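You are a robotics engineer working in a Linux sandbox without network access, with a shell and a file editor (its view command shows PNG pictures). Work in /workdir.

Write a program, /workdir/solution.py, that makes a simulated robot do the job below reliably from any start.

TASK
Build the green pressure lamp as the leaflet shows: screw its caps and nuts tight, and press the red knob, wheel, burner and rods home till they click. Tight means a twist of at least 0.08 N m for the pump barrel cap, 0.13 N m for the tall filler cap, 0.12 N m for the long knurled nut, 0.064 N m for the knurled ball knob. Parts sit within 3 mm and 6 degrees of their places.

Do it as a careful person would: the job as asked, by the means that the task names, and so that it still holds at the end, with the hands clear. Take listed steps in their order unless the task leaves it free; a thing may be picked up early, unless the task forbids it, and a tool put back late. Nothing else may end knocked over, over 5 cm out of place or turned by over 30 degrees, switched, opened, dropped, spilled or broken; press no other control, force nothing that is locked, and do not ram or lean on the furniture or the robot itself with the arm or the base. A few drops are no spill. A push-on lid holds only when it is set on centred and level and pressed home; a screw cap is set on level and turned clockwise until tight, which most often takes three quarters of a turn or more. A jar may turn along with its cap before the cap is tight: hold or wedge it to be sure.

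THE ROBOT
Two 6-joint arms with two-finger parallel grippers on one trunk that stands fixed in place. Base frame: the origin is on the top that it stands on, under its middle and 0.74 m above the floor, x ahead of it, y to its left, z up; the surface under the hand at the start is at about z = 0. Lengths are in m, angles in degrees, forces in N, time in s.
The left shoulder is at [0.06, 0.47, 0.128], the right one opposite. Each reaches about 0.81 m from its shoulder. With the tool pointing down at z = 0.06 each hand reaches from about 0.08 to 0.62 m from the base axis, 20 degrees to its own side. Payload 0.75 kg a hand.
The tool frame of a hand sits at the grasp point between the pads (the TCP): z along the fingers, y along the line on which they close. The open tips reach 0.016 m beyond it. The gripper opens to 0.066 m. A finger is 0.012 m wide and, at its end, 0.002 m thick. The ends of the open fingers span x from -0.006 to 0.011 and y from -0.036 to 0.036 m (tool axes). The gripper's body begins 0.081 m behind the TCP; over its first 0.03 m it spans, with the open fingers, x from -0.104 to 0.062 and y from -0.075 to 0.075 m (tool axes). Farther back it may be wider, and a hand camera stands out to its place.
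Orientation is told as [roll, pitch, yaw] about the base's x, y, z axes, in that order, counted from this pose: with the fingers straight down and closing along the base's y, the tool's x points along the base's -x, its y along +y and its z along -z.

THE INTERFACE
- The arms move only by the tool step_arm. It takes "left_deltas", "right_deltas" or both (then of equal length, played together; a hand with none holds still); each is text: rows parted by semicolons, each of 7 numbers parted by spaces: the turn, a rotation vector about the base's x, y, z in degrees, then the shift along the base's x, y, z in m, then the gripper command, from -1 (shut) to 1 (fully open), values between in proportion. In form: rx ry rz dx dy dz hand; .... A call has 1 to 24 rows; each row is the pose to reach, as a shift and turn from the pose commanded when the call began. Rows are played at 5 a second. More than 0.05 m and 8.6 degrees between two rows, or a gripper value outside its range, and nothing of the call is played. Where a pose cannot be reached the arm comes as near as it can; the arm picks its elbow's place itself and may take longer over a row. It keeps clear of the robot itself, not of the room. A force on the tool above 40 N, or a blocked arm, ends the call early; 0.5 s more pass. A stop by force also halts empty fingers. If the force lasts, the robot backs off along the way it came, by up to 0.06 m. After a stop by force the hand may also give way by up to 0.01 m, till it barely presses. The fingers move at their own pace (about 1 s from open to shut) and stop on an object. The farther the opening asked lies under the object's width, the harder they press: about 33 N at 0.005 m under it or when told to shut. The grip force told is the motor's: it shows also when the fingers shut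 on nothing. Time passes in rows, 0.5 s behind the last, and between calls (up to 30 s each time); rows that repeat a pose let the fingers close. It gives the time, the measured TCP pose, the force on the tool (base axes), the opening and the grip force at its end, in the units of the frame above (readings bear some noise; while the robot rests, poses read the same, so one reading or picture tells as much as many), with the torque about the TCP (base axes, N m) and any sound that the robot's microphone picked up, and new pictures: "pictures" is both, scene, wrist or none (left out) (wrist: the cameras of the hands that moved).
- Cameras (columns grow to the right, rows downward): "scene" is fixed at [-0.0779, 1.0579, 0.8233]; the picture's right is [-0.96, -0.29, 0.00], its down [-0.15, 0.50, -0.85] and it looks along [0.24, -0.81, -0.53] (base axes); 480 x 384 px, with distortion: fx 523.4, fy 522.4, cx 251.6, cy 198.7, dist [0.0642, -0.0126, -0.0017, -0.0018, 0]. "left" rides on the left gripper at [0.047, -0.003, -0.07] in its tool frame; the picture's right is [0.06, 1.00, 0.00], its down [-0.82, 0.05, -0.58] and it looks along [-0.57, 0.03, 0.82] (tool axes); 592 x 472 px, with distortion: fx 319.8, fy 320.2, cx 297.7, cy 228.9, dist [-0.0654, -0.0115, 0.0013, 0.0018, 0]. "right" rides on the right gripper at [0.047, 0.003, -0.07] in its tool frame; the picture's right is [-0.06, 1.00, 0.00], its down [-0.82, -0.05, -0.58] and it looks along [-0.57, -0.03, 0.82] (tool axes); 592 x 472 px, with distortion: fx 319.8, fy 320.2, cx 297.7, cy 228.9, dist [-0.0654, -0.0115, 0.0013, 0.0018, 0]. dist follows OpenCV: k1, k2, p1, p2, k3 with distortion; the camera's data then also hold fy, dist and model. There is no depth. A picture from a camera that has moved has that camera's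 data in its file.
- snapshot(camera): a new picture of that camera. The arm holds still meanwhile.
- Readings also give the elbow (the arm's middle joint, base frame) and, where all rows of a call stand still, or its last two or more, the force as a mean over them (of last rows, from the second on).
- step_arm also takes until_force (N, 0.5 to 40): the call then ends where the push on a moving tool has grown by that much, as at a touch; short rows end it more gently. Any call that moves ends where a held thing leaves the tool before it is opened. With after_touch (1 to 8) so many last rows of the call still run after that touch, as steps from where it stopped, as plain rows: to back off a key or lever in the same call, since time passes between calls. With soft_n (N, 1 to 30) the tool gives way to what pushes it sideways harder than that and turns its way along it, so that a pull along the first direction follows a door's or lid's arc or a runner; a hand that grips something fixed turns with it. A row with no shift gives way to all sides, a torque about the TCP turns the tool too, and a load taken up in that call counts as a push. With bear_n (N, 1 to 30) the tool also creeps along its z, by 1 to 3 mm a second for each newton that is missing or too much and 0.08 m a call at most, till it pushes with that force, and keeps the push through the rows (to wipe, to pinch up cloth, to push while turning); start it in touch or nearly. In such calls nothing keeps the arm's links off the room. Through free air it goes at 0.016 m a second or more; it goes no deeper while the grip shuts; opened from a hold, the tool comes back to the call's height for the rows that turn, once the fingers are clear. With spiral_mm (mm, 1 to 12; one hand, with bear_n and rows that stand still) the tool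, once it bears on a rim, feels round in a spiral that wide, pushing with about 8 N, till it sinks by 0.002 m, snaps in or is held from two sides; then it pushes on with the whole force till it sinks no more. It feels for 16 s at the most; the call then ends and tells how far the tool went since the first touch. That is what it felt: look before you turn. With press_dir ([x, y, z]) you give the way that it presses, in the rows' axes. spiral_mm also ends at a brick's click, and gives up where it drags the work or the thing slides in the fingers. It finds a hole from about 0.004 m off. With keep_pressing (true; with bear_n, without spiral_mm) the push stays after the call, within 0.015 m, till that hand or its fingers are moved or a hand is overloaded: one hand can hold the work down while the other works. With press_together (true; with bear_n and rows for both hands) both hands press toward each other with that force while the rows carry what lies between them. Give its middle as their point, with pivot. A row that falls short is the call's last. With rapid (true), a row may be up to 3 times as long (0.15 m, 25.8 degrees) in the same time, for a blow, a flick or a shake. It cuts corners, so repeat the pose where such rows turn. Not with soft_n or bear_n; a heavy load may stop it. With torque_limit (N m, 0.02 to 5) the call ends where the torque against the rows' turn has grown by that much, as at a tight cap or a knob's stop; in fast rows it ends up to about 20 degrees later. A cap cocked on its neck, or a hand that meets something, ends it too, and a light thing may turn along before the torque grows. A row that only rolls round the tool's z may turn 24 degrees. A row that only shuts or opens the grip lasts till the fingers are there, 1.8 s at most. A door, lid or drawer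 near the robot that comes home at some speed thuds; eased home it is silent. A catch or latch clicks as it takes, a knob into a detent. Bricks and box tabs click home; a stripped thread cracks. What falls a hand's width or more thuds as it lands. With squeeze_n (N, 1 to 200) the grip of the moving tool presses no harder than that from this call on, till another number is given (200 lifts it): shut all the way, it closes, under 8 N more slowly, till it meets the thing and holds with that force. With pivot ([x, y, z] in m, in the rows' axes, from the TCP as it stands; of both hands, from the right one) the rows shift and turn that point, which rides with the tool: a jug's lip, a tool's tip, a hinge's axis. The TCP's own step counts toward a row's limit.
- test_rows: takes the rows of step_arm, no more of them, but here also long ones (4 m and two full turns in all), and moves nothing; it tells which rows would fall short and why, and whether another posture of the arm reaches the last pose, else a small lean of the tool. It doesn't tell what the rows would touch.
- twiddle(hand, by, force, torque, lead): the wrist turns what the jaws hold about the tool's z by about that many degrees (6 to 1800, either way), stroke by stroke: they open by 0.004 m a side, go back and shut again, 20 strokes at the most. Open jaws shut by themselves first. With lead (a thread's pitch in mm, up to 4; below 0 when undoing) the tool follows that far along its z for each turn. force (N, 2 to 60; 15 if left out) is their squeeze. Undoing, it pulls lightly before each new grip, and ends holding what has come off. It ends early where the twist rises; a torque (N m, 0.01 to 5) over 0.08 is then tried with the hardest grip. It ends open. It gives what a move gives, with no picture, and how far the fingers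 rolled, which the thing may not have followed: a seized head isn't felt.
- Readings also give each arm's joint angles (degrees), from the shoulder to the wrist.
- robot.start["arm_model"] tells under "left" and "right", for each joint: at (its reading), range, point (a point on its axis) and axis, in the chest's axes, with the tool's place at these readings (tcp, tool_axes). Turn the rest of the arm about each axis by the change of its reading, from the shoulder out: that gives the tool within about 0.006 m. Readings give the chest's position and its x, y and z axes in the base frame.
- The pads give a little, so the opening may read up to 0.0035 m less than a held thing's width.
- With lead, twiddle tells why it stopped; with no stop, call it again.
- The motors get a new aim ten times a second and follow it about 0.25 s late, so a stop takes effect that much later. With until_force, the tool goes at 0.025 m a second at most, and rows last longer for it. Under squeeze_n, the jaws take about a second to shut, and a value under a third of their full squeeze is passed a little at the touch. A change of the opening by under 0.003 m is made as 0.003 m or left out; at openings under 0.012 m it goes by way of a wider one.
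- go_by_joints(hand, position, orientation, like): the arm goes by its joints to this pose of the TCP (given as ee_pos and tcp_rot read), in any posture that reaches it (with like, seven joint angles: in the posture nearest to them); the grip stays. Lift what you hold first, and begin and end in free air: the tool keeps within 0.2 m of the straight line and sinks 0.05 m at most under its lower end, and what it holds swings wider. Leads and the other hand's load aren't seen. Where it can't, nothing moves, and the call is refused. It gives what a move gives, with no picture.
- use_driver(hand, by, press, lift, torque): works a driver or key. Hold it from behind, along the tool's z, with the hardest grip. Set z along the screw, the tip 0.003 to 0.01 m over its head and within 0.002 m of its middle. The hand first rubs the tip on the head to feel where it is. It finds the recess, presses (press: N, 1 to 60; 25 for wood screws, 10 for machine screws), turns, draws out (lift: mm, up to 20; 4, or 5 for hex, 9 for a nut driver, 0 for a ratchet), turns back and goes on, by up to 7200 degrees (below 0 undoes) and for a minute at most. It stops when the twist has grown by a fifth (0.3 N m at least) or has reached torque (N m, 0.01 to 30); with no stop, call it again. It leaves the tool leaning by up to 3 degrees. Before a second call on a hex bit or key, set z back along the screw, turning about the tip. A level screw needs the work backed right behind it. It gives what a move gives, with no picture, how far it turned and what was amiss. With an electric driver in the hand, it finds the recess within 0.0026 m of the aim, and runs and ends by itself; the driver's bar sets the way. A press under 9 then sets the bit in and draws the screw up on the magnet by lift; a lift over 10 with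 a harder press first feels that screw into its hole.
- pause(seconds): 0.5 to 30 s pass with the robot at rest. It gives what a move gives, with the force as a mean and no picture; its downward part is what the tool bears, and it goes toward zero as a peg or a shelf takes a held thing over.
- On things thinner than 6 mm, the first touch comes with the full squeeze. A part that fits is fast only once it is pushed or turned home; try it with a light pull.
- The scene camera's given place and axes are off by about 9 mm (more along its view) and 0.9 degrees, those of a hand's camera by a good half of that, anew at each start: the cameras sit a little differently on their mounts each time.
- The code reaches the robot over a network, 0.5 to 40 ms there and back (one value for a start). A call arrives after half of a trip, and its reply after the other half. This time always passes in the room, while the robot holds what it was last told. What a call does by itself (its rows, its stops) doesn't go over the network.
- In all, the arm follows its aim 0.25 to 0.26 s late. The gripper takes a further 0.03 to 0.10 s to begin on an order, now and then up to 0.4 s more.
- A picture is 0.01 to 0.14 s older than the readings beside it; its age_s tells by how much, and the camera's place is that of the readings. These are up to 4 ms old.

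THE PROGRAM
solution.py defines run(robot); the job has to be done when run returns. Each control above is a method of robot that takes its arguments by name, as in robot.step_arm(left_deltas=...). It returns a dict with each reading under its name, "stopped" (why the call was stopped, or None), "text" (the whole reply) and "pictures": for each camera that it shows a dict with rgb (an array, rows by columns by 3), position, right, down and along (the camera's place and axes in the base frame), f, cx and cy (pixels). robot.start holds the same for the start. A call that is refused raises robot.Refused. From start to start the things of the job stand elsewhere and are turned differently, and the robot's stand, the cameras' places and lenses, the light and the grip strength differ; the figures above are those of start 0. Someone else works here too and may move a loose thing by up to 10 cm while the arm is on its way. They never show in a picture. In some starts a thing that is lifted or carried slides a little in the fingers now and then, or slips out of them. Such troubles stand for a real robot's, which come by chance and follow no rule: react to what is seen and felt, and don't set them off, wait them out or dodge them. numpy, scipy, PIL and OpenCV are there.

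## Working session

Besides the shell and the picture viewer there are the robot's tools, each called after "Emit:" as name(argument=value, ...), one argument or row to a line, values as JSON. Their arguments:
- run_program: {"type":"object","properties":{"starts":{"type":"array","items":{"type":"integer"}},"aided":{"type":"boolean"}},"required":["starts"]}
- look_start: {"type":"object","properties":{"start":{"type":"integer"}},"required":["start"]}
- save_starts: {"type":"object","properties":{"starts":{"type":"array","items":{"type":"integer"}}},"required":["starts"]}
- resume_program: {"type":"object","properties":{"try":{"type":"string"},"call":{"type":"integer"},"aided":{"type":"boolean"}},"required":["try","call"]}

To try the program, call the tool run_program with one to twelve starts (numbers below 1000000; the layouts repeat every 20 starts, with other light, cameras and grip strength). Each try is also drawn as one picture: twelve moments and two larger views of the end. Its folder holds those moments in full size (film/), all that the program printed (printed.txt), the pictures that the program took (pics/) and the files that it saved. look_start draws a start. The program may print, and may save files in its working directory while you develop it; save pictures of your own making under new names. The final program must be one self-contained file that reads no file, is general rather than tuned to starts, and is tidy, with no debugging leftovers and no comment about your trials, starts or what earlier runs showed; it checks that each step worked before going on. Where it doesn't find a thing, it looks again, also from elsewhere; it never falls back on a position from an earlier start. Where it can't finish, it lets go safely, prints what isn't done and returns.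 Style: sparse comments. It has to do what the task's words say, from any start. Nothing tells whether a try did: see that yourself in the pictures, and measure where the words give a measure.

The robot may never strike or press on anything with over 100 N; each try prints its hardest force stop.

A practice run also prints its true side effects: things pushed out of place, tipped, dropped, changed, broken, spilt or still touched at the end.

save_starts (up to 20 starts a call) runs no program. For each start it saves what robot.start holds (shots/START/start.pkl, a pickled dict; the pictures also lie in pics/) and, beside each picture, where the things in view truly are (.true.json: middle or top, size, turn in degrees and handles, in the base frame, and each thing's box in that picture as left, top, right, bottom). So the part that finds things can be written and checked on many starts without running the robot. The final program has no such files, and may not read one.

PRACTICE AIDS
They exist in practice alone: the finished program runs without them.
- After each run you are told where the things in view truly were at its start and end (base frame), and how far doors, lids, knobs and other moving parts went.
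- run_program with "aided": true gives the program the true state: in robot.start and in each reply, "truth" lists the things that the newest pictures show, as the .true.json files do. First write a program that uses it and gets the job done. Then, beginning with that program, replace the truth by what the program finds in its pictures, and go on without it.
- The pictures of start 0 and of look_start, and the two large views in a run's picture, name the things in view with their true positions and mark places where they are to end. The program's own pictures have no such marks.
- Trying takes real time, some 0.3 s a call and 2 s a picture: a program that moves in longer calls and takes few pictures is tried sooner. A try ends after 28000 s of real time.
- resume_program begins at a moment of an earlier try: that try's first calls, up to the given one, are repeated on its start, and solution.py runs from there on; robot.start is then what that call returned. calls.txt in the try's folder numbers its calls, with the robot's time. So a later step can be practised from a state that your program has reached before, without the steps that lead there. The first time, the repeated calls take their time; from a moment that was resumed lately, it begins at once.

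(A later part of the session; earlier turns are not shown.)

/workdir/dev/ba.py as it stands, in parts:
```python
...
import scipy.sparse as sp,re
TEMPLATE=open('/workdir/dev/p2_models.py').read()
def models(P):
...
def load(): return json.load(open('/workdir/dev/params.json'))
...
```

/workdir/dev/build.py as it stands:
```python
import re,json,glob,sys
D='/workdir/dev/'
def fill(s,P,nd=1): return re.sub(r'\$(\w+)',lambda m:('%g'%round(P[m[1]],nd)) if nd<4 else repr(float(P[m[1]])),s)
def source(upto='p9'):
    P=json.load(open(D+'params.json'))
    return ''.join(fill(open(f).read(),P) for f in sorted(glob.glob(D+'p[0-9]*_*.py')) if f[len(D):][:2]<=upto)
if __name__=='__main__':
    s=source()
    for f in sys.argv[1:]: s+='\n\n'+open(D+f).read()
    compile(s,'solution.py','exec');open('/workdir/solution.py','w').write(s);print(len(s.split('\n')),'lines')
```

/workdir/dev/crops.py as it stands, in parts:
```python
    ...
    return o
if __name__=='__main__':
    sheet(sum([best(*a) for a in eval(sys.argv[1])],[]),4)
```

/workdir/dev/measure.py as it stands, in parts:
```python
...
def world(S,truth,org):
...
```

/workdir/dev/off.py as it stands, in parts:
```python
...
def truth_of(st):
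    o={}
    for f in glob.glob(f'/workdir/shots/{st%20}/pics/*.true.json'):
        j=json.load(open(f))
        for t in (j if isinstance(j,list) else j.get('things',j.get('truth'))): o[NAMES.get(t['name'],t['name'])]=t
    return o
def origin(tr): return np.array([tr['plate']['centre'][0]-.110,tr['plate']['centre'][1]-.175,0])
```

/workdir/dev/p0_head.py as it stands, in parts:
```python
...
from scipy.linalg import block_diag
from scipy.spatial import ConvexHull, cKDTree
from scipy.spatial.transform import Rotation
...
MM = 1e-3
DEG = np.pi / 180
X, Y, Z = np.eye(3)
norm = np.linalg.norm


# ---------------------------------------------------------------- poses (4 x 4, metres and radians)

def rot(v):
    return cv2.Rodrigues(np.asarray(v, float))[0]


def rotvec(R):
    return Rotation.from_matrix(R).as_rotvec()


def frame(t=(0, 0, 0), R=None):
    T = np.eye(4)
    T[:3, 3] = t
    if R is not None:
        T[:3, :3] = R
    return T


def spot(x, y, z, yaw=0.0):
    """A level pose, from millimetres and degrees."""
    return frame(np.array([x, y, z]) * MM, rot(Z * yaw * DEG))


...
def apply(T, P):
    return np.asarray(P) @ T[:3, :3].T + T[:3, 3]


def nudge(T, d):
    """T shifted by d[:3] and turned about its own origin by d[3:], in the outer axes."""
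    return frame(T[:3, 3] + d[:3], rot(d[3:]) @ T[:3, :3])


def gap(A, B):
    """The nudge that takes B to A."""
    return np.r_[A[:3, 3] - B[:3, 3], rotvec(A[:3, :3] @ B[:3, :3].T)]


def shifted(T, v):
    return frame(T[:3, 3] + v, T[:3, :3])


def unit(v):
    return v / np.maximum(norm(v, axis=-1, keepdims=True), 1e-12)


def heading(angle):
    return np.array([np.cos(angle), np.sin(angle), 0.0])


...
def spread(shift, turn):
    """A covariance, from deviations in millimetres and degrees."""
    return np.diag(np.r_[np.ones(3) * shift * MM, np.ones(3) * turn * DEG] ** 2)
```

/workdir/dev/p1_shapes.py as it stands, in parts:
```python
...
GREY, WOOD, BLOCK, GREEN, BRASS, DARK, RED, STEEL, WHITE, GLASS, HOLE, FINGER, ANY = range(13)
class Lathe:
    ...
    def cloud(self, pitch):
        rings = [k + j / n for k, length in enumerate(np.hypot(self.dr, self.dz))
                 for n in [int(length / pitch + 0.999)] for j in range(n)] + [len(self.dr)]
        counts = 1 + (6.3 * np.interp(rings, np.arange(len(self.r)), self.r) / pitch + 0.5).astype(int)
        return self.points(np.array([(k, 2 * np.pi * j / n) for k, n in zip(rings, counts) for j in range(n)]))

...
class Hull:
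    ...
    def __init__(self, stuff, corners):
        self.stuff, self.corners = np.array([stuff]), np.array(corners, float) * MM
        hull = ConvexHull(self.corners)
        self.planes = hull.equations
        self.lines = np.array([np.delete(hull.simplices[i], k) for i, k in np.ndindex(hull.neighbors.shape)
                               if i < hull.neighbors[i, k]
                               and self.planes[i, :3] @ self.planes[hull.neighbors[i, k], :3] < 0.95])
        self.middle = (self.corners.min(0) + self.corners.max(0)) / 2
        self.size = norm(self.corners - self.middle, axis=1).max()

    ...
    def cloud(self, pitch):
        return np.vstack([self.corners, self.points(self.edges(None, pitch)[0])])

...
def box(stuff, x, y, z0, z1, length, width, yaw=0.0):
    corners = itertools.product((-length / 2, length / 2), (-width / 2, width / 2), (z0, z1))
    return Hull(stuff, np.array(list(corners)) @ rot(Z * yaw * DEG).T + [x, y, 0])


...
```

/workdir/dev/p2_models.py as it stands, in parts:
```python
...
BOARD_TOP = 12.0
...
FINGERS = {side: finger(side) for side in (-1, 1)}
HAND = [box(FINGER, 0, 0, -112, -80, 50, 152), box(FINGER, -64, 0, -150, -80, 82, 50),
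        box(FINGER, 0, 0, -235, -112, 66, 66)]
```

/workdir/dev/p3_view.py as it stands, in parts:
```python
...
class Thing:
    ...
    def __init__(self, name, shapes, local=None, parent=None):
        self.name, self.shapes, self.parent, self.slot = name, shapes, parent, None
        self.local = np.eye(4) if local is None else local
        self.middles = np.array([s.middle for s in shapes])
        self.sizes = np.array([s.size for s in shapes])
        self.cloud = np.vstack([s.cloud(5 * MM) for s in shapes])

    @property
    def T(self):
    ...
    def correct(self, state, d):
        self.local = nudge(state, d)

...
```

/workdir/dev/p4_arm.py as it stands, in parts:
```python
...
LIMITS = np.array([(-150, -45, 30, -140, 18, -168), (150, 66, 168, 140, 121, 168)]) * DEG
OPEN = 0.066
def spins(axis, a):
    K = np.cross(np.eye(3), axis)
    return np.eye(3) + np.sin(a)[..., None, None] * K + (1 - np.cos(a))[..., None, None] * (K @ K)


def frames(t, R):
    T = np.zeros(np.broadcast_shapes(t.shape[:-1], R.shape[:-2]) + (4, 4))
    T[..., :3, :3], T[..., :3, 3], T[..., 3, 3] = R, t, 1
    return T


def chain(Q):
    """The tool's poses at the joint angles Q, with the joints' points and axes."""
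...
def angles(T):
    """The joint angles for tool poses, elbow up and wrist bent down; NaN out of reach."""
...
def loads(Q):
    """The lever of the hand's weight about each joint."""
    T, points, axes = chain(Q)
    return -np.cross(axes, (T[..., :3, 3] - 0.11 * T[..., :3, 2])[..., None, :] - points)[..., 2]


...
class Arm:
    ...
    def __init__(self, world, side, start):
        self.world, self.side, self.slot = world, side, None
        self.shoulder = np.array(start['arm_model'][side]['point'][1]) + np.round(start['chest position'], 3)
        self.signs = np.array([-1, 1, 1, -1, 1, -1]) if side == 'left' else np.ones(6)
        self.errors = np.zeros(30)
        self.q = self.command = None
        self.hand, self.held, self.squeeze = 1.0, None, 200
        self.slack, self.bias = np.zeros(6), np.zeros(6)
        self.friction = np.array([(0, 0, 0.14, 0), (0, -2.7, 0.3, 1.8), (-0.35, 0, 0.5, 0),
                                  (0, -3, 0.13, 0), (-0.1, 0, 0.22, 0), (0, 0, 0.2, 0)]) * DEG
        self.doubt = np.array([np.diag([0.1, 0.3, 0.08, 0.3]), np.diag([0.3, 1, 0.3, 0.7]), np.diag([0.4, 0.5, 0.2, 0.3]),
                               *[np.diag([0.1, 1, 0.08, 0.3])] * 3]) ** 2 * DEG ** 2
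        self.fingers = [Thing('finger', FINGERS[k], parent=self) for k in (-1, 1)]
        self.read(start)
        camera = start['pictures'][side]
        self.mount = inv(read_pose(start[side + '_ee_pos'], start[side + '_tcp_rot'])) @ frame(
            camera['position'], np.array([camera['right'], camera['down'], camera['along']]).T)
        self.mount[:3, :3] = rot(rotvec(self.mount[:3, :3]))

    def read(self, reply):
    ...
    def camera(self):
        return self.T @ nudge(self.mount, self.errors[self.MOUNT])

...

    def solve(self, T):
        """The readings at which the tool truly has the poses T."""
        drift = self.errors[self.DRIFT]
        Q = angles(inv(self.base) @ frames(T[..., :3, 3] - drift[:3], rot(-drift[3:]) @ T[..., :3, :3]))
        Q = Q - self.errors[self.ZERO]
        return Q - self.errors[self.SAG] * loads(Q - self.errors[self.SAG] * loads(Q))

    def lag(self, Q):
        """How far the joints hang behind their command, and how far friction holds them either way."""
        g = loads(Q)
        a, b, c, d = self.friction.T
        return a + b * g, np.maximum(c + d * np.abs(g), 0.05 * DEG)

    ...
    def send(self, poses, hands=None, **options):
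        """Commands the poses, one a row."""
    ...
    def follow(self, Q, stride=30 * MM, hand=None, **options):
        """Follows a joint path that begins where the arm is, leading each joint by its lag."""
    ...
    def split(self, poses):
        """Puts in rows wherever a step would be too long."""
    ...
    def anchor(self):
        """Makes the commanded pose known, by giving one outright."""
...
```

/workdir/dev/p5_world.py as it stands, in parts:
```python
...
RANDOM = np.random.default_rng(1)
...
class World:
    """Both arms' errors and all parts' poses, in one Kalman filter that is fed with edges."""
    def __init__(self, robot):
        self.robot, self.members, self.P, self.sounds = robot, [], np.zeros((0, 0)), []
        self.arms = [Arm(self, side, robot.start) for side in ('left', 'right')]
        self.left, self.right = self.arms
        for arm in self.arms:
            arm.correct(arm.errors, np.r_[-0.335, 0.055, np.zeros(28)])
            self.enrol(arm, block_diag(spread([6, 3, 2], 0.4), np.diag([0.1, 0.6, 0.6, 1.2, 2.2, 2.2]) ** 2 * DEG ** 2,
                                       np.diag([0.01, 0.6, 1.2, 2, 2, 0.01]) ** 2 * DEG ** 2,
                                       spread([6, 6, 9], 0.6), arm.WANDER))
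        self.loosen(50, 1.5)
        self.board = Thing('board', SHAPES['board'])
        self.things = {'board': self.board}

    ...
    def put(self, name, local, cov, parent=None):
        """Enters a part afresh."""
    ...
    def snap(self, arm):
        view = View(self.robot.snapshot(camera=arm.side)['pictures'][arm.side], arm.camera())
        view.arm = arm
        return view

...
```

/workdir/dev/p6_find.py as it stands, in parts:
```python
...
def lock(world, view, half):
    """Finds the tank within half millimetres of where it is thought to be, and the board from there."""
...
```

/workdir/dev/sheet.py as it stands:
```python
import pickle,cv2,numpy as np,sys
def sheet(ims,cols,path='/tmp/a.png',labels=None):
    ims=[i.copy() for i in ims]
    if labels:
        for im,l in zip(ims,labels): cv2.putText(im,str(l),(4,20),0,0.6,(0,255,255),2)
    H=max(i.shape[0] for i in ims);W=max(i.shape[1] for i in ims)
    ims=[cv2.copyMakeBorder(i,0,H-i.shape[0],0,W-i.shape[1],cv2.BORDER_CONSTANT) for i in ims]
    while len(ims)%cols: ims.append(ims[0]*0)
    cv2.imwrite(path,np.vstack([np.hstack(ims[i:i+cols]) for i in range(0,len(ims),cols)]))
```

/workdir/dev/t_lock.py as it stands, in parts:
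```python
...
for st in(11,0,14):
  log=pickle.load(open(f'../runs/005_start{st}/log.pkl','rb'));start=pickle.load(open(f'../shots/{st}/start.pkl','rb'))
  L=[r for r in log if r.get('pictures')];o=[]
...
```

View /tmp/a.png

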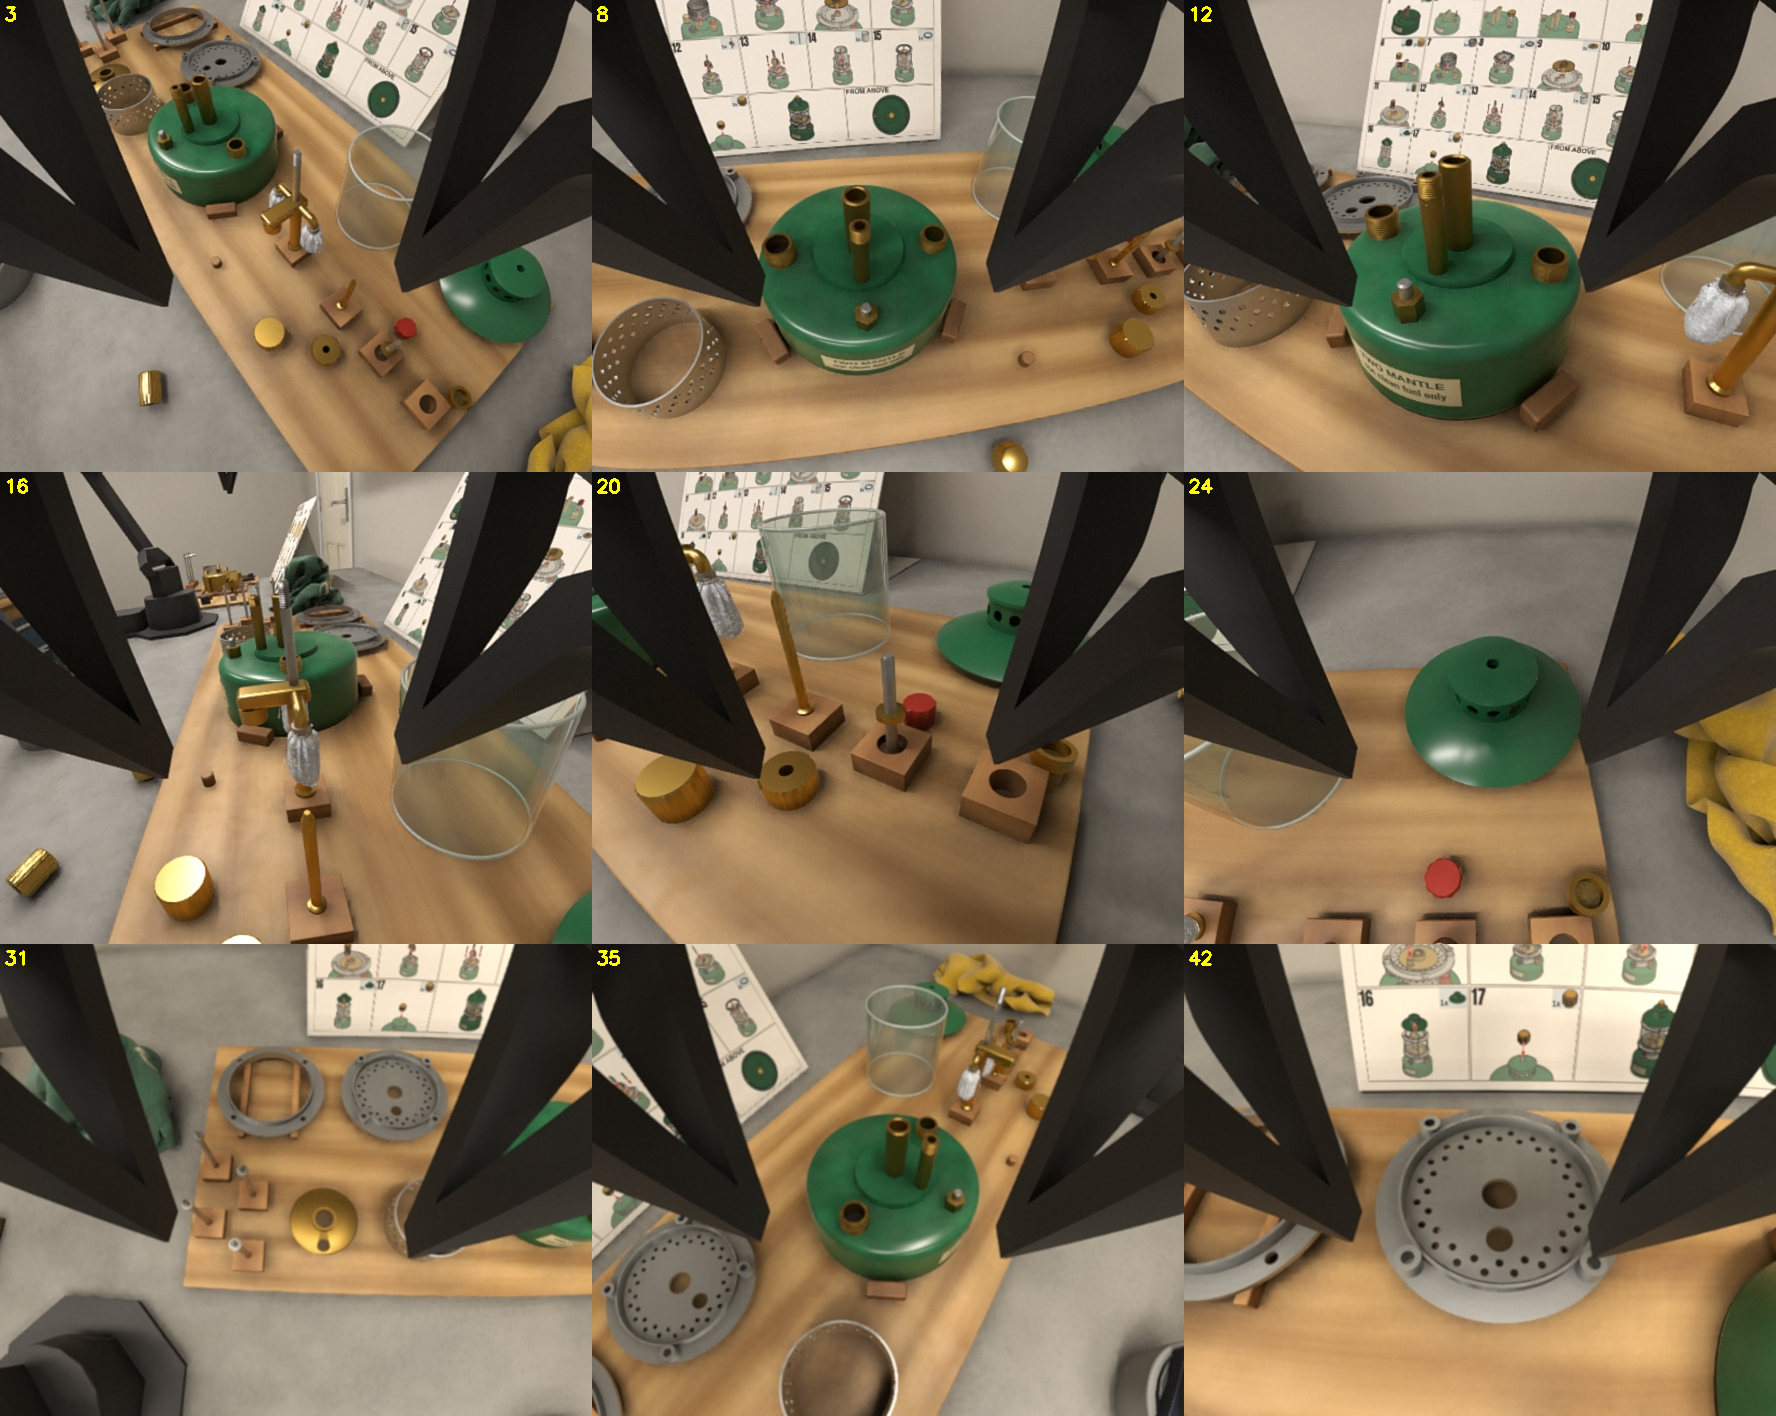

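```bash
cd /workdir; df -h . /tmp | tail -2; ls runs/007_start11 runs/007_start11/pics | head -40; head -12 runs/007_start11/calls.txt | cut -c1-200; python - <<'E'
import pickle,numpy as np,cv2
log=pickle.load(open('runs/007_start11/log.pkl','rb'))
r=log[1];print(r['text']);print({k:(v if k!='rgb' else v.shape) for k,v in r['pictures']['left'].items()})
import glob
for f in sorted(glob.glob('runs/007_start11/pics/*left.png'))[:3]: print(f,np.abs(cv2.imread(f)[:,:,::-1].astype(int)-r['pictures']['left']['rgb']).max())
for s in range(20):
    st=pickle.load(open(f'shots/{s}/start.pkl','rb'));print(s,st['left_ee_pos'],st['right_ee_pos'],st['left_tcp_rot'])
E
```

```text
/dev/vda        252G  1.8G   80G   3% /
/dev/vda        252G  1.8G   80G   3% /
runs/007_start11:
film
film.png
out.txt
pics
printed.txt
solution.py

runs/007_start11/pics:
000_left.json
000_left.png
000_right.json
000_right.png
000_scene.json
000_scene.pnghead: cannot open 'runs/007_start11/calls.txt' for reading: No such file or directory
Traceback (most recent call last):
  File "<stdin>", line 2, in <module>
FileNotFoundError: [Errno 2] No such file or directory: 'runs/007_start11/log.pkl'
```

```bash
cd /workdir; ls runs/007_start23 runs/007_start23/pics | head -30; head -12 runs/007_start23/calls.txt | cut -c1-200; cat runs/007_start11/printed.txt | tail -5; python - <<'E'
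import pickle,numpy as np,cv2
log=pickle.load(open('runs/007_start23/log.pkl','rb'))
r=log[1];print(r['text']);print({k:(v if k!='rgb' else v.shape) for k,v in r['pictures']['left'].items()})
import glob
for f in sorted(glob.glob('runs/007_start23/pics/*left.png'))[:3]: print(f,np.abs(cv2.imread(f)[:,:,::-1].astype(int)-r['pictures']['left']['rgb']).max())
for s in range(0,20,3):
    st=pickle.load(open(f'shots/{s}/start.pkl','rb'));print(s,st['left_ee_pos'],st['right_ee_pos'],st['left_tcp_rot'])
E
```

```text
runs/007_start23:
calls.txt
film
film.png
log.pkl
out.txt
pics
printed.txt
solution.py

runs/007_start23/pics:
000_left.json
000_left.png
000_right.json
000_right.png
000_scene.json
000_scene.png
004_left.json
004_left.png
004_right.json
004_right.png
005_left.json
005_left.png
005_right.json
005_right.png
007_left.json
007_left.png
007_right.json
007_right.png
008_left.json
1 0.8 s go_by_joints
2 1.6 s go_by_joints
3 3.4 s step_arm
4 4.9 s step_arm
5 6.6 s step_arm
6 8.4 s step_arm
7 10.1 s step_arm
8 11.9 s step_arm
9 13.6 s step_arm
10 15.1 s step_arm
11 17.3 s step_arm
12 18.0 s step_arm
           ~~~~~~~~~~~~^^
Refused: it found no way there; nothing moved
clock: 4.9
left_ee_pos: [0.3058, 0.2982, 0.2909]
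left_tcp_rot: [0.0, 1.6, -29.9]
left_force: [5.1, -3.5, 3.9]
left_mean force: [5.94, -3.51, 4.38]
left_moment: [0.14, 0.11, 0.0]
left_opening: 0.066
left_grip_force: 0.0
left_joint angles: [34.9, -9.2, 0.0, 88.3, 0.1, 102.6, 4.9]
left_elbow: [0.0691, 0.464, 0.434]
right_ee_pos: [0.3036, -0.2964, 0.2918]
right_tcp_rot: [-0.2, 1.9, 30.0]
right_force: [5.2, 4.2, 4.7]
right_mean force: [5.58, 4.55, 4.59]
right_moment: [-0.06, 0.11, 0.0]
right_opening: 0.066
right_grip_force: 0.1
right_joint angles: [35.5, -9.1, 0.0, 88.0, 0.0, 103.1, 5.5]
right_elbow: [0.0689, -0.4629, 0.434]
left joints allow a turn about the tool's z of: [180.0, -170.0]
right joints allow a turn about the tool's z of: [170.0, -180.0]
chest position: [0.0001, 0.0001, 0.1279]
chest axes: [[1.0, 0.0, 0.0], [0.0, 1.0, 0.0], [0.0, 0.0, 1.0]]
{'position': array([0.2675, 0.3164, 0.3578]), 'right': array([0.4458, 0.8951, 0.0024]), 'down': array([ 0.7459, -0.3729,  0.5519]), 'along': array([ 0.4949, -0.2442, -0.8339]), 'f': 319.8, 'cx': 297.7, 'cy': 228.9, 'fy': 320.2, 'dist': array([-0.0654, -0.0115,  0.0013,  0.0018,  0.    ]), 'model': 'radial', 'age_s': 0.024, 'rgb': (472, 592, 3)}
runs/007_start23/pics/000_left.png 249
runs/007_start23/pics/004_left.png 0
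runs/007_start23/pics/005_left.png 254
0 [0.3502, 0.0558, 0.2514] [0.2727, -0.2263, 0.3317] [0.6, 0.4, -0.1]
3 [0.289, 0.0279, 0.2511] [0.3142, -0.2765, 0.3109] [0.7, 0.4, -0.1]
6 [0.2896, 0.0204, 0.2508] [0.384, -0.282, 0.2528] [0.8, 0.3, -0.1]
9 [0.3485, 0.0649, 0.2511] [0.3284, -0.3143, 0.254] [0.7, 0.5, -0.1]
12 [0.2894, 0.0232, 0.2513] [0.3428, -0.3347, 0.2538] [0.6, 0.3, 0.0]
15 [0.3971, 0.4707, 0.3084] [0.2879, -0.2071, 0.3122] [-0.2, 0.6, -0.1]
18 [0.288, 0.0381, 0.2508] [0.3152, -0.2754, 0.3032] [0.7, 0.4, 0.0]
```

```bash
cd /workdir/dev; python - <<'E'
import pickle,numpy as np,cv2
from sheet import sheet
log=pickle.load(open('../runs/007_start23/log.pkl','rb'))
L=[r for r in log if r['tag']=='see']
g=lambda im:cv2.resize((255*(im[:,:,::-1]/255)**.55).astype(np.uint8),(592,472))
sheet([g(r['pictures']['right']['rgb'][::-1,::-1]) for r in L]+[g(r['pictures']['scene']['rgb'][20:220,100:350]) for r in L],3)
E
```

```text
(no output)
```

View /tmp/a.png

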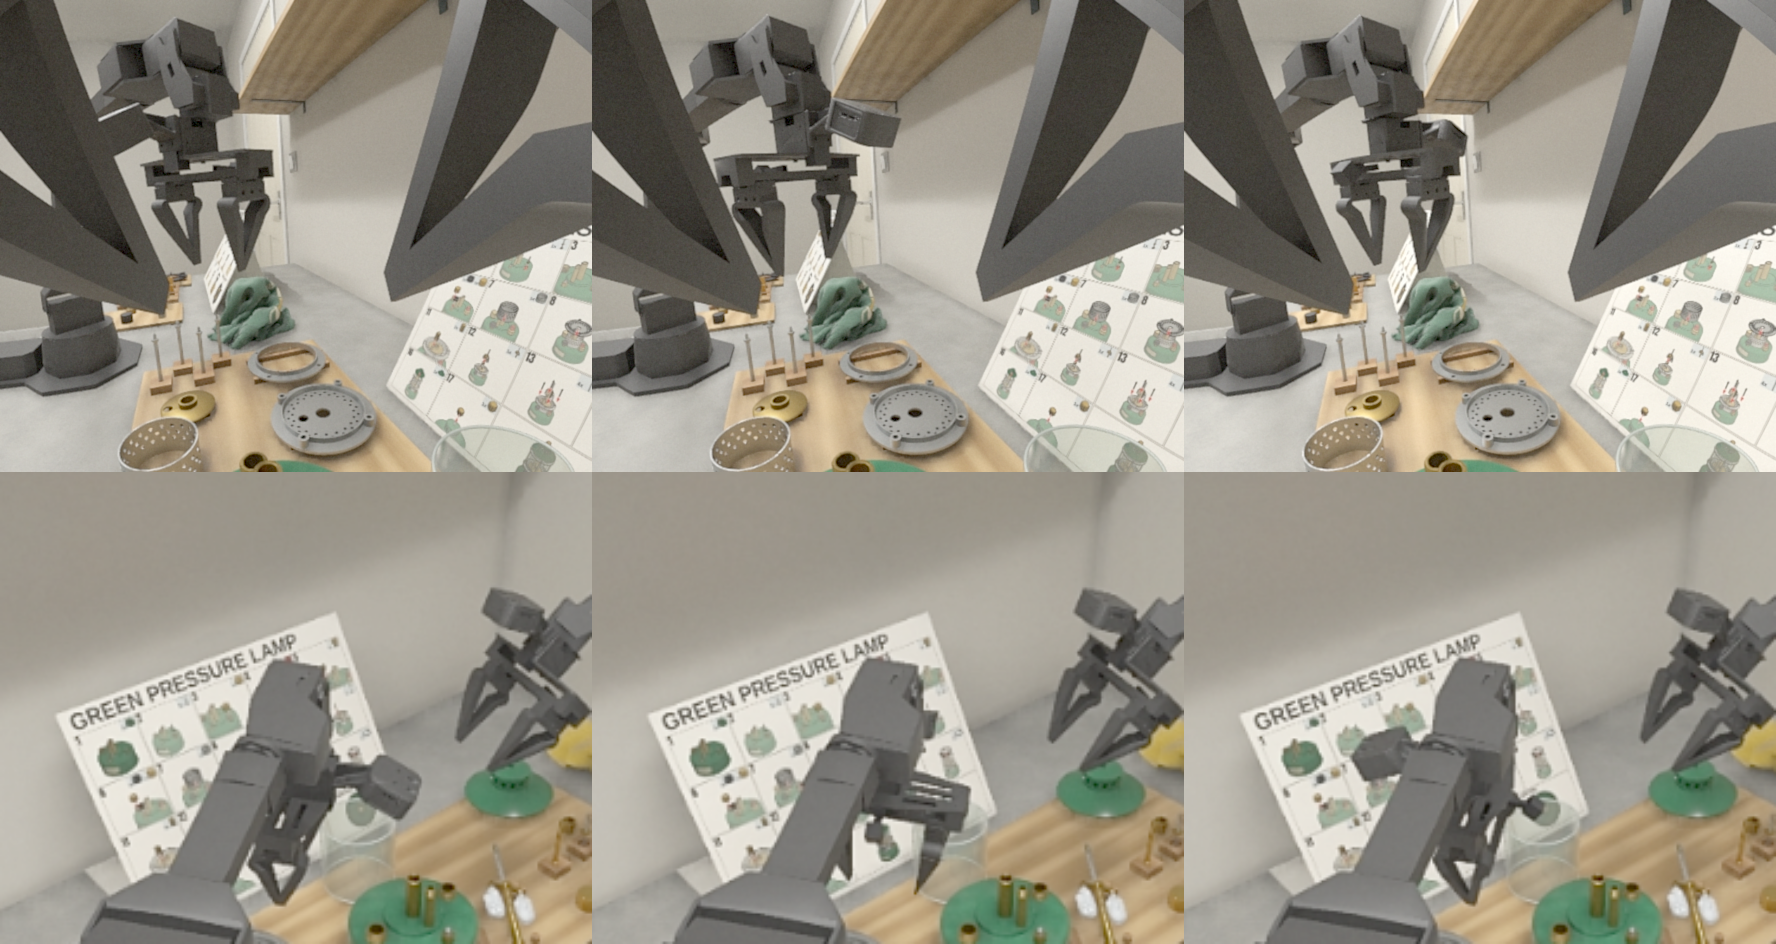

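```bash
cd /workdir/dev; python - <<'E'
s=open('p2_models.py').read()
s=s.replace("""        box(FINGER, 0, 0, -235, -112, 66, 66)]""","""        box(FINGER, 44, 0, -98, -66, 38, 26), box(FINGER, 0, 0, -235, -112, 66, 66)]""")
open('p2_models.py','w').write(s)
s=open('p1_shapes.py').read()
s=s.replace("self.planes = hull.equations\n","planes, self.planes = hull.equations, np.unique(hull.equations.round(6), axis=0)\n").replace("self.planes[i, :3] @ self.planes[hull.neighbors[i, k], :3]","planes[i, :3] @ planes[hull.neighbors[i, k], :3]")
open('p1_shapes.py','w').write(s)
s=open('p0_head.py').read()
s=s.replace("from scipy.spatial import ConvexHull","from scipy.sparse.csgraph import dijkstra\nfrom scipy.spatial import ConvexHull")
s=s.replace('''norm = np.linalg.norm
''','''norm = np.linalg.norm


class Trouble(Exception):
    """A step went wrong; it may be tried again."""
''')
open('p0_head.py','w').write(s)
s=open('p4_arm.py').read()
s=s.replace('''    def solve(self, T):''','''    def posed(self, Q):
        """The tool's true poses and the joints' points at the readings Q."""
        T, points, _ = chain(Q + self.errors[self.ZERO] + self.errors[self.SAG] * loads(Q))
        return self.base @ T, apply(self.base, points)

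    def solve(self, T):''')
s=s.replace("        self.read(start)\n","        self.read(start)\n        self.command = chain(self.q + self.lag(self.q)[0])[0]\n")
s=s.replace("self.q = self.command = None","self.q = self.other = None")
open('p4_arm.py','w').write(s)
s=open('p5_world.py').read()
s=s.replace("        self.left, self.right = self.arms\n","        self.left, self.right = self.right.other, self.left.other = self.arms\n" if 0 else "        self.left, self.right = self.arms\n        self.left.other, self.right.other = self.right, self.left\n")
open('p5_world.py','w').write(s)
E
cat > p7_plan.py <<'E'


# ---------------------------------------------------------------- planning

LEAFLET = np.array([(0.255 + 0.65 * z, y, z) for y in np.arange(-0.2, 0.221, 0.03) for z in np.arange(0, 0.25, 0.03)])
HAND_CLOUD = np.vstack([hull.cloud(15 * MM) for hull in HAND])
STRAIN = np.array([1.0, 1.0, 0.8, 0.5, 0.4, 0.25])
WIDE = 15 * MM


def floor(P):
    """The height of the board, of the table, or of the clutter that may lie at the board's ends."""
    x, y = P[..., 0], np.abs(P[..., 1])
    return np.where(y > 0.45, 0.08, np.where((np.abs(x - 0.03) < 0.162) & (y < 0.413), BOARD_TOP * MM, 0))


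def strain(Q):
    """How near the joints are to their limits, from 0 upward; infinite beyond them."""
    room = np.nan_to_num(np.minimum(Q - LIMITS[0], LIMITS[1] - Q), nan=-1)
    return np.where(room.min(-1) > 0, np.exp(-np.abs(room) / (10 * DEG)).sum(-1), np.inf)


def between(A, B, pitch=4 * MM):
    """Poses along the straight line from A to B."""
    d = gap(B, A)
    return np.array([nudge(A, d * s) for s in np.linspace(0, 1, 2 + int(max(norm(d[:3]), 0.1 * norm(d[3:])) / pitch))])


class Room:
    """What one arm has to keep clear of, as points with radii."""

    def __init__(self, arm, skip=()):
        self.arm, other = arm, arm.other
        foot = apply(arm.base, -arm.shoulder)
        groups = [(LEAFLET, 0.02), (np.linspace(foot, foot + 0.7 * Z, 24), 0.055)]
        groups += [(apply(t.T, t.cloud), 0) for t in arm.world.things.values() if t not in skip and t is not arm.held]
        if other not in skip:
            joints = other.posed(other.q)[1]
            groups += [(apply(other.T, HAND_CLOUD), 0.015), *[(apply(t.T, t.cloud), 0.005) for t in other.fingers],
                       (np.linspace(joints[1:3], joints[2:4], 12).reshape(-1, 3), 0.055)]
        self.points = np.vstack([points for points, _ in groups]).astype(np.float32)
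        self.radii = np.concatenate([np.full(len(points), radius) for points, radius in groups])
        self.tree = cKDTree(self.points)

    def margins(self, Q, opening, load=None):
        """How far the hand and its load (points in the tool's axes) stay clear at each posture."""
        margins = np.full(len(Q), -1.0)
        valid = np.flatnonzero(np.isfinite(strain(Q)))
        for k in np.array_split(valid, len(valid) // 24 + 1) if len(valid) else ():
            margins[k] = self.measure(*self.arm.posed(Q[k]), opening, load)
        return margins

    def measure(self, T, joints, opening, load):
        t, R = T[:, None, :3, 3], T[:, :3, :3]
        corners = np.vstack([h.corners for h in HAND] +
                            [h.corners + side * Y * opening / 2 for side in (-1, 1) for h in FINGERS[side]])
        corners = corners @ R.swapaxes(1, 2) + t
        out = np.minimum((corners[..., 2] - floor(corners)).min(1), 0.04)
        out = np.minimum.reduce([out, joints[:, 2, 1] + 0.53, joints[:, 3, 2] - 0.07, 0.21 - joints[:, 3, 0]])
        near = np.flatnonzero(((self.points > corners.min((0, 1)) - 0.08) & (self.points < corners.max((0, 1)) + 0.08)).all(1))
        local = (self.points[near] - t.astype(np.float32)) @ R.astype(np.float32)
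        local[..., 1] = np.abs(local[..., 1])
        pose, k = np.nonzero((np.abs(local + np.float32([0.02, 0, 0.11])) < np.float32([0.15, 0.13, 0.17])).all(2))
        p, radii = local[pose, k], self.radii[near[k]]
        for hulls, shift, spare in ((HAND, 0, 3 * MM), (FINGERS[1], Y * opening / 2, 0)):
            for hull in hulls:
                np.minimum.at(out, pose, (hull.planes[:, :3] @ (p - shift).T + hull.planes[:, 3:]).max(0) - radii - spare)
        links = np.linspace(joints[:, 2], joints[:, 3], 6, axis=1)
        groups = [(links, 0.045)] + ([] if load is None else [(load @ R.swapaxes(1, 2) + t, 0)])
        for points, radius in groups:
            far, k = self.tree.query(points, distance_upper_bound=radius + 0.05)
            far = np.minimum(far - self.radii[k % len(self.radii)], points[..., 2] - floor(points))
            out = np.minimum(out, far.min(1) - radius)
        return out

    def route(self, goal, opening):
        """A clear joint path from where the arm is, by a lazily checked road map."""
        arm = self.arm
        load = None if arm.held is None else apply(arm.held.local, arm.held.outline)
        ends = np.array([arm.q.clip(LIMITS[0] + 1e-3, LIMITS[1] - 1e-3), goal])
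        tight, tips = self.margins(ends, opening, load), arm.posed(ends)[0][:, :3, 3]

        def leg(a, b):
            return np.linspace(a, b, 2 + int(norm((b - a) * [0.7, 0.7, 0.5, 0.3, 0.3, 0.12]) / 0.012))

        def clear(Q):
            away = norm(arm.posed(Q)[0][:, None, :3, 3] - tips, axis=2)
            need = np.minimum((tight - 1.5 * MM + 0.2 * away).min(1), WIDE)
            return all((self.margins(Q[k::4], opening, load) >= need[k::4]).all() for k in (2, 0, 1, 3))

        if clear(leg(*ends)):
            return leg(*ends)
        for count in (60, 300):
            along = RANDOM.uniform(-0.4, 1.4, (count, 1)).clip(0, 1)
            Q = ends[0] + along * (ends[1] - ends[0])
            T = arm.posed(Q)[0]
            T[:, :3, 3] += RANDOM.uniform((-1, -1, 0), 1, (count, 3)) ** 3 * [0.15, 0.15, 0] + RANDOM.random((count, 1)) * 0.22 * Z
            Q = np.r_[arm.solve(T), Q + RANDOM.normal([0, -20, -5, 0, 0, 0], [20, 15, 15, 8, 15, 15], Q.shape) * DEG]
            Q = np.r_[ends, Q[self.margins(Q, opening, load) > WIDE + 3 * MM]]
            cost = norm((Q[:, None] - Q) * STRAIN, axis=2) + 0.15
            passed = set()
            for _ in range(count * 2):
                length, before = dijkstra(cost, indices=1, return_predecessors=True)
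                if not np.isfinite(length[0]):
                    break
                path = [0]
                while path[-1] != 1:
                    path.append(before[path[-1]])
                for a, b in zip(path, path[1:]):
                    if (a, b) not in passed and not clear(leg(Q[a], Q[b])):
                        cost[a, b] = cost[b, a] = np.inf
                        break
                    passed.add((a, b))
                else:
                    return np.vstack([leg(Q[a], Q[b]) for a, b in zip(path, path[1:])])
        raise Trouble(f'the {arm.side} arm finds no clear way')


def travel(arm, goal, hand=None, skip=()):
    """Goes to a posture through free air."""
    opening = max(arm.opening, 0 if hand is None else (hand + 1) / 2 * OPEN)
    path = Room(arm, skip).route(goal, opening)
    path[0] = arm.q
    if arm.follow(path, 30 * MM if arm.held is None else 24 * MM, hand)['stopped']:
        raise Trouble(f'the {arm.side} arm was stopped on its way')


def line(arm, goal, stride=15 * MM, hand=None, **options):
    """Moves the tool straight to a pose."""
    Q = arm.solve(between(arm.T, goal))
    if not np.isfinite(Q).all() or np.abs(np.diff(Q, axis=0)).max() > 20 * DEG:
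        raise Trouble(f'the {arm.side} arm cannot reach that far')
    return arm.follow(Q - Q[0] + arm.q, stride, hand, **options)


def sights(arm, target, distances, slopes):
    """Postures from which the camera sees the target clear of the fingers, with each one's line of sight."""
    grid = itertools.product(np.arange(0, 360, 15.0), slopes, (0, -35, 35, -70, 70, -110, 110), distances)
    way, slope, roll, far = (np.array(list(grid)) * [DEG, DEG, DEG, 1]).T
    V = spins(Z, way) @ spins(Y, np.pi / 2 + slope)
    R = V @ spins(Z, roll) @ rot(Y * 17 * DEG)
    Q = arm.solve(frames(target - far[:, None] * V[:, :, 2] - R @ arm.mount[:3, 3], R))
    k = np.isfinite(strain(Q))
    return Q[k], V[k, :, 2], far[k], roll[k]


def visit(arm, Q, cost, suits=None):
    """Goes to the cheapest of the postures that is clear and suits."""
    room = Room(arm)
    order = np.argsort(cost + 0.6 * strain(Q) + 0.15 * norm((Q - arm.q) * STRAIN, axis=1))
    for k in np.array_split(order, len(order) // 24 + 1):
        for i in k[room.margins(Q[k], OPEN) > WIDE + 8 * MM]:
            if suits is None or suits(i):
                return travel(arm, Q[i], 1.0)
    raise Trouble(f'the {arm.side} arm finds no place to look from')


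def aim(arm, target, way, slope, far):
    """Points the camera at the target, as nearly as it can along that heading and slope (degrees)."""
    Q, lines, distance, roll = sights(arm, target, far * np.array([0.85, 1, 1.2]), slope + np.array([-24, -12, 0, 10]))
    wish = heading(way * DEG) * np.cos(slope * DEG) - Z * np.sin(slope * DEG)
    visit(arm, Q, 2 * norm(lines - wish, axis=1) + 2 * np.abs(distance / far - 1) + 0.3 * np.abs(roll))
E
python - <<'E'
s=open('/workdir/dev/p3_view.py').read()
s=s.replace("""        self.cloud = np.vstack([s.cloud(5 * MM) for s in shapes])
""","""        self.cloud = np.vstack([s.cloud(5 * MM) for s in shapes])
        self.outline = self.cloud[np.unique(np.round(self.cloud / (9 * MM)), axis=0, return_index=True)[1]]
""")
open('/workdir/dev/p3_view.py','w').write(s)
E
cat > t_plan.py <<'E'
from off import *
class Sim:
    """ideal robot"""
    def __init__(s,start): s.start=start;s.now=dict(start);s.w=None;s.rows=0;s.calls=0
    def step_arm(s,**k):
        for a in s.w.arms:
            r=k.get(a.side+'_deltas')
            if r:
                R=np.array([[float(v) for v in x.split()] for x in r.split(';')]);s.rows+=len(R);s.calls+=1
                assert len(R)<=24 and np.isfinite(R).all()
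                T=nudge(a.command,np.r_[R[-1,3:6],R[-1,:3]*DEG]);q=angles(T);q=q-a.lag(q)[0];T=shifted(chain(q)[0],a.shoulder)
                s.now[a.side+'_ee_pos']=T[:3,3];s.now[a.side+'_tcp_rot']=Rotation.from_matrix(T[:3,:3]@np.diag([-1.,1,-1])).as_euler('xyz',degrees=True)
                s.now[a.side+'_joint angles']=np.insert(q*a.signs/DEG,2,0);s.now[a.side+'_opening']=(R[-1,6]+1)/2*OPEN
        s.now['stopped']=None;s.now['text']='';return s.now
def mkworld(st):
    rb=Sim(pickle.load(open(f'../shots/{st}/start.pkl','rb')));w=World(rb);rb.w=w
    org=origin(truth_of(st))
    for a in w.arms: a.errors[:2]=-org[:2];a.correct(a.errors,0)
    w.put('tank',spot(0,0,12),spread([.7,.7,.1],[.1,.1,1]))
    return rb,w
if __name__=='__main__':
  for st in(0,14,1,7):
    rb,w=mkworld(st)
    for arm,t,way,sl,far in[(w.left,(0,30,60),-60,55,.3),(w.right,(0,-40,60),60,55,.3),(w.right,(-30,-300,20),20,70,.28),(w.right,(-30,-300,20),-40,60,.28),(w.right,(110,-220,20),20,55,.32),(w.right,(-150,-150,10),70,65,.28),(w.left,(0,260,20),-30,65,.3)]:
        t0=time.time();aim(arm,np.array(t)*MM,way,sl,far)
        d=np.array(t)*MM-arm.camera()[:3,3]
        print(st,arm.side,arm.q/DEG,arm.T[:3,3]*1e3,'%.0f %.0f %.0f'%(np.arctan2(d[1],d[0])/DEG,np.arcsin(-d[2]/norm(d))/DEG,norm(d)*1e3),rb.rows,'%.2fs'%(time.time()-t0))
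E
OMP_NUM_THREADS=1 python t_plan.py
```

```text
0 left [-62.65   0.03  86.22   0.93  75.02  -2.39] [-52.78 125.58 258.39] -60 55 305 13 0.03s
0 right [ 56.46 -11.14  98.81   1.31  73.73  -4.03] [ -52.61 -134.27  256.73] 60 55 304 25 0.03s
0 right [ 36.09 -29.23 120.04  -1.22  86.55  21.45] [ -74.07 -316.98  215.09] 16 70 280 35 0.02s
0 right [ 59.87 -17.96 114.12 -12.7   87.52 105.89] [ -86.54 -245.72  205.03] -46 60 280 47 0.03s
0 right [ 42.08 -20.05 111.47  -8.42  71.92  28.52] [  -1.05 -252.69  233.42] 15 55 322 59 0.03s
0 right [ 62.92 -25.26 120.27   3.83  78.08 -27.88] [-148.39 -212.58  200.58] 89 65 280 73 0.03s
0 left [-48.52 -20.99 111.39   2.71  82.07 -19.03] [-61.37 300.72 229.46] -31 65 301 81 0.02s
14 left [-59.62  13.94  67.51  -0.08  79.68   0.44] [-51.73 126.01 260.37] -60 55 307 14 0.02s
14 right [ 43.1  -12.25  99.98   5.52  74.45 -17.88] [ -53.2  -133.68  256.36] 59 55 303 26 0.02s
14 right [ 18.43 -25.06 117.    -0.31  85.18   3.75] [ -75.11 -316.2   215.26] 15 69 281 36 0.02s
14 right [ 44.15 -19.57 115.52 -13.18  83.84  90.56] [ -85.31 -244.71  204.9 ] -46 60 280 48 0.02s
14 right [ 26.82 -17.02 109.26  -3.79  69.91  12.54] [   0.22 -252.11  230.76] 15 55 319 60 0.02s
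14 right [ 49.81 -30.25 123.94   3.56  79.38 -25.87] [-164.92 -211.2   199.83] 75 65 280 72 0.02s
14 left [-47.8   -7.79  98.73   2.61  81.37 -18.33] [-61.59 300.47 230.57] -31 65 303 80 0.02s
1 left [-56.     7.36  78.55  -1.44  76.47   4.44] [-48.44 118.25 248.91] -60 55 293 16 0.02s
1 right [ 49.41  -3.6   92.84   3.55  74.32 -11.33] [ -50.69 -130.71  243.89] 60 54 292 28 0.02s
1 right [ 29.42 -21.15 113.88  -0.88  84.43  14.79] [ -74.81 -316.52  215.46] 16 69 281 38 0.02s
1 right [ 51.28 -12.55 109.14 -13.08  85.12  97.65] [ -86.24 -245.43  204.73] -46 60 280 50 0.02s
1 right [ 35.6  -12.06 104.81  -6.55  70.35  21.85] [  -0.22 -251.8   229.48] 15 55 319 62 0.02s
1 right [ 57.58 -22.37 118.04   2.56  76.83 -18.07] [-165.03 -211.25  200.5 ] 75 65 281 74 0.02s
1 left [-40.8  -14.24 105.24   1.66  81.11 -11.25] [-60.64 300.98 230.34] -31 65 302 83 0.02s
7 left [-65.83  11.47  73.02   1.92  77.97  -5.98] [-48.77 117.69 248.57] -60 55 293 19 0.02s
7 right [ 50.56 -18.66 106.12   3.19  74.23 -10.14] [ -53.17 -133.87  255.16] 60 55 303 31 0.02s
7 right [ 23.53 -34.23 123.4   -0.57  88.07   8.84] [ -74.96 -315.96  214.3 ] 15 69 280 41 0.02s
7 right [ 53.31 -26.03 120.63 -12.99  87.17  99.18] [ -85.51 -244.31  205.03] -46 60 281 54 0.02s
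7 right [ 32.71 -25.36 116.24  -5.6   71.85  18.61] [  -0.53 -251.82  230.08] 15 55 319 66 0.02s
7 right [ 62.68 -36.09 127.55   1.83  80.93 -12.73] [-164.87 -211.43  199.9 ] 75 65 280 78 0.02s
7 left [-54.89 -13.43 104.41   3.53  81.73 -25.49] [-59.74 300.53 230.69] -31 65 302 87 0.02s
```

```bash
cd /workdir/dev; cat > dbg.py <<'E'
# ---- development logging
import os, pickle, time, traceback, sys
np.set_printoptions(precision=2, suppress=True, linewidth=200)
START = int(os.getcwd().split('start')[-1]) if 'start' in os.getcwd() else -1
OUT, LOG = open('out.txt', 'w'), open('log.pkl', 'wb')
class Rec:
    def __init__(s, robot):
        s.r, s.start, s.Refused, s.n, s.clock = robot, robot.start, robot.Refused, 0, 0
    def __getattr__(s, name):
        def f(**k):
            try: r = getattr(s.r, name)(**k)
            except s.Refused as e:
                say('REFUSED', name, e); pickle.dump((name, k, str(e)), LOG); raise
            s.n += 1; s.clock = r.get('clock', s.clock)
            pickle.dump((name, k, {**r, 'pictures': {c: {a: b for a, b in p.items() if a != 'rgb'} for c, p in (r.get('pictures') or {}).items()}}), LOG); LOG.flush()
            extra = [l for l in r.get('text', '').split('\n') if l and not l.startswith(('clock', 'left', 'right', 'chest'))]
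            if name != 'snapshot' and (extra or r.get('stopped')): say('   >>', name, r.get('stopped'), '|'.join(extra)[:400])
            return r
        return f
REC = None
def say(*a): print('%d/%.0f' % (REC.n, REC.clock) if REC else '', *a, file=OUT, flush=True)
def pose(T): return '(%.1f %.1f %.1f|%.1f %.1f %.1f)' % (*T[:3, 3] / MM, *rotvec(T[:3, :3]) / DEG)
_fit = World.fit
def fit_logged(self, view, things, *a, **k):
    before = [t.T for t in things]; cam = view.arm.camera()
    q = _fit(self, view, things, *a, **k)
    if not hasattr(view, 'n'): view.n = REC.n
    say('  fit', view.arm.side[0], view.n, [t.name for t in things] if len(things) < 4 else len(things), '%.2f' % q, view.count, 'cam %.1f' % (norm(gap(cam, view.T)[:3]) / MM),
        ' '.join('%s %.1f' % (t.name, norm(gap(t.T, b)[:3]) / MM) for t, b in zip(things, before) if norm(gap(t.T, b)[:3]) > .5 * MM))
    pickle.dump(('fit', view.n, dict(side=view.arm.side, T=view.T, q=q, hand={a.side: (a.T, a.opening) for a in self.arms}, fitted=[t.name for t in things], things={n: t.T for n, t in self.things.items()})), LOG)
    return q
World.fit = fit_logged
def wrap_run(f):
    def run(robot):
        global REC
        REC = Rec(robot); t0 = time.time()
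        pickle.dump(('start', None, {**robot.start, 'pictures': {c: {a: b for a, b in p.items() if a != 'rgb'} for c, p in robot.start['pictures'].items()}}), LOG)
        try: f(REC)
        except Exception: say(traceback.format_exc())
        say('END wall %.0f cpu %.0f' % (time.time() - t0, time.process_time())); LOG.flush()
    return run
E
cat > exp2.py <<'E'
def begin(world):
    tank = world.put('tank', spot(0, 0, 12), spread([.7, .7, .1], [.1, .1, 1]))
    for n, p in (('plate', (110, 175, 22)), ('ring', (110, 330, 22)), ('baffle', (-55, 262, 22)), ('generator', (-10, -255, 16)), ('plunger', (-10, -315, 12))):
        world.put(n, spot(*p), spread([1, 1, .1], [.1, .1, 1]))
    for k, at in enumerate(ROD_RACK): world.put(f'rod {k+1}', spot(*at, 12), spread([.3, .3, .1], [.5, .5, .1]))
    for arm, s in ((world.left, 1), (world.right, -1)):
        aim(arm, np.array([0, s * 40, 60]) * MM, -60 * s, 55, .3)
        arm.anchor()
        v = world.snap(arm)
        world.fit(v, arm.fingers, .2, spread(.3, .3))
        lock(world, v, 100)
        for k in range(5):
            if world.fit(v, [world.board, tank], .48) > .48: break
def run(robot):
    world = World(robot)
    begin(world)
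    for arm, t, way, sl, far in [(world.left, (0, 200, 20), -30, 65, .3), (world.left, (0, 260, 20), -80, 55, .3), (world.right, (-110, -130, 10), 70, 60, .28), (world.right, (-150, -200, 10), 110, 70, .28),
                                 (world.right, (-30, -300, 20), 20, 70, .28), (world.right, (-30, -320, 20), -40, 60, .28), (world.right, (110, -270, 20), 0, 55, .32), (world.right, (70, -140, 20), 30, 55, .32)]:
        aim(arm, np.array(t) * MM, way, sl, far)
        v = world.snap(arm)
        for k in range(3):
            if world.fit(v, list(world.things.values()), .4) > .4: break
        say(arm.side, 'friction', (arm.friction / DEG).ravel())
    if START % 3 == 0:
        arm = world.left
        for step in (0.5, 1, 2, 4, 8, 16):
            travel(arm, arm.solve(spot(-60, 260, 290, -50) @ frame(R=rot(Y * 170 * DEG))))
            line(arm, shifted(arm.T, [0.01, -0.01, -0.02]))
            for k in range(6):
                d = unit(np.array([.3, -.2, -1])) * step * MM
                T0 = arm.reading; arm.send([shifted(arm.command, d)])
                say('step', step, (gap(arm.reading, T0)[:3] - d) / MM, gap(arm.reading, T0)[3:] / DEG)
run = wrap_run(run)
E
python build.py dbg.py exp2.py
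```

```text
1103 lines
```

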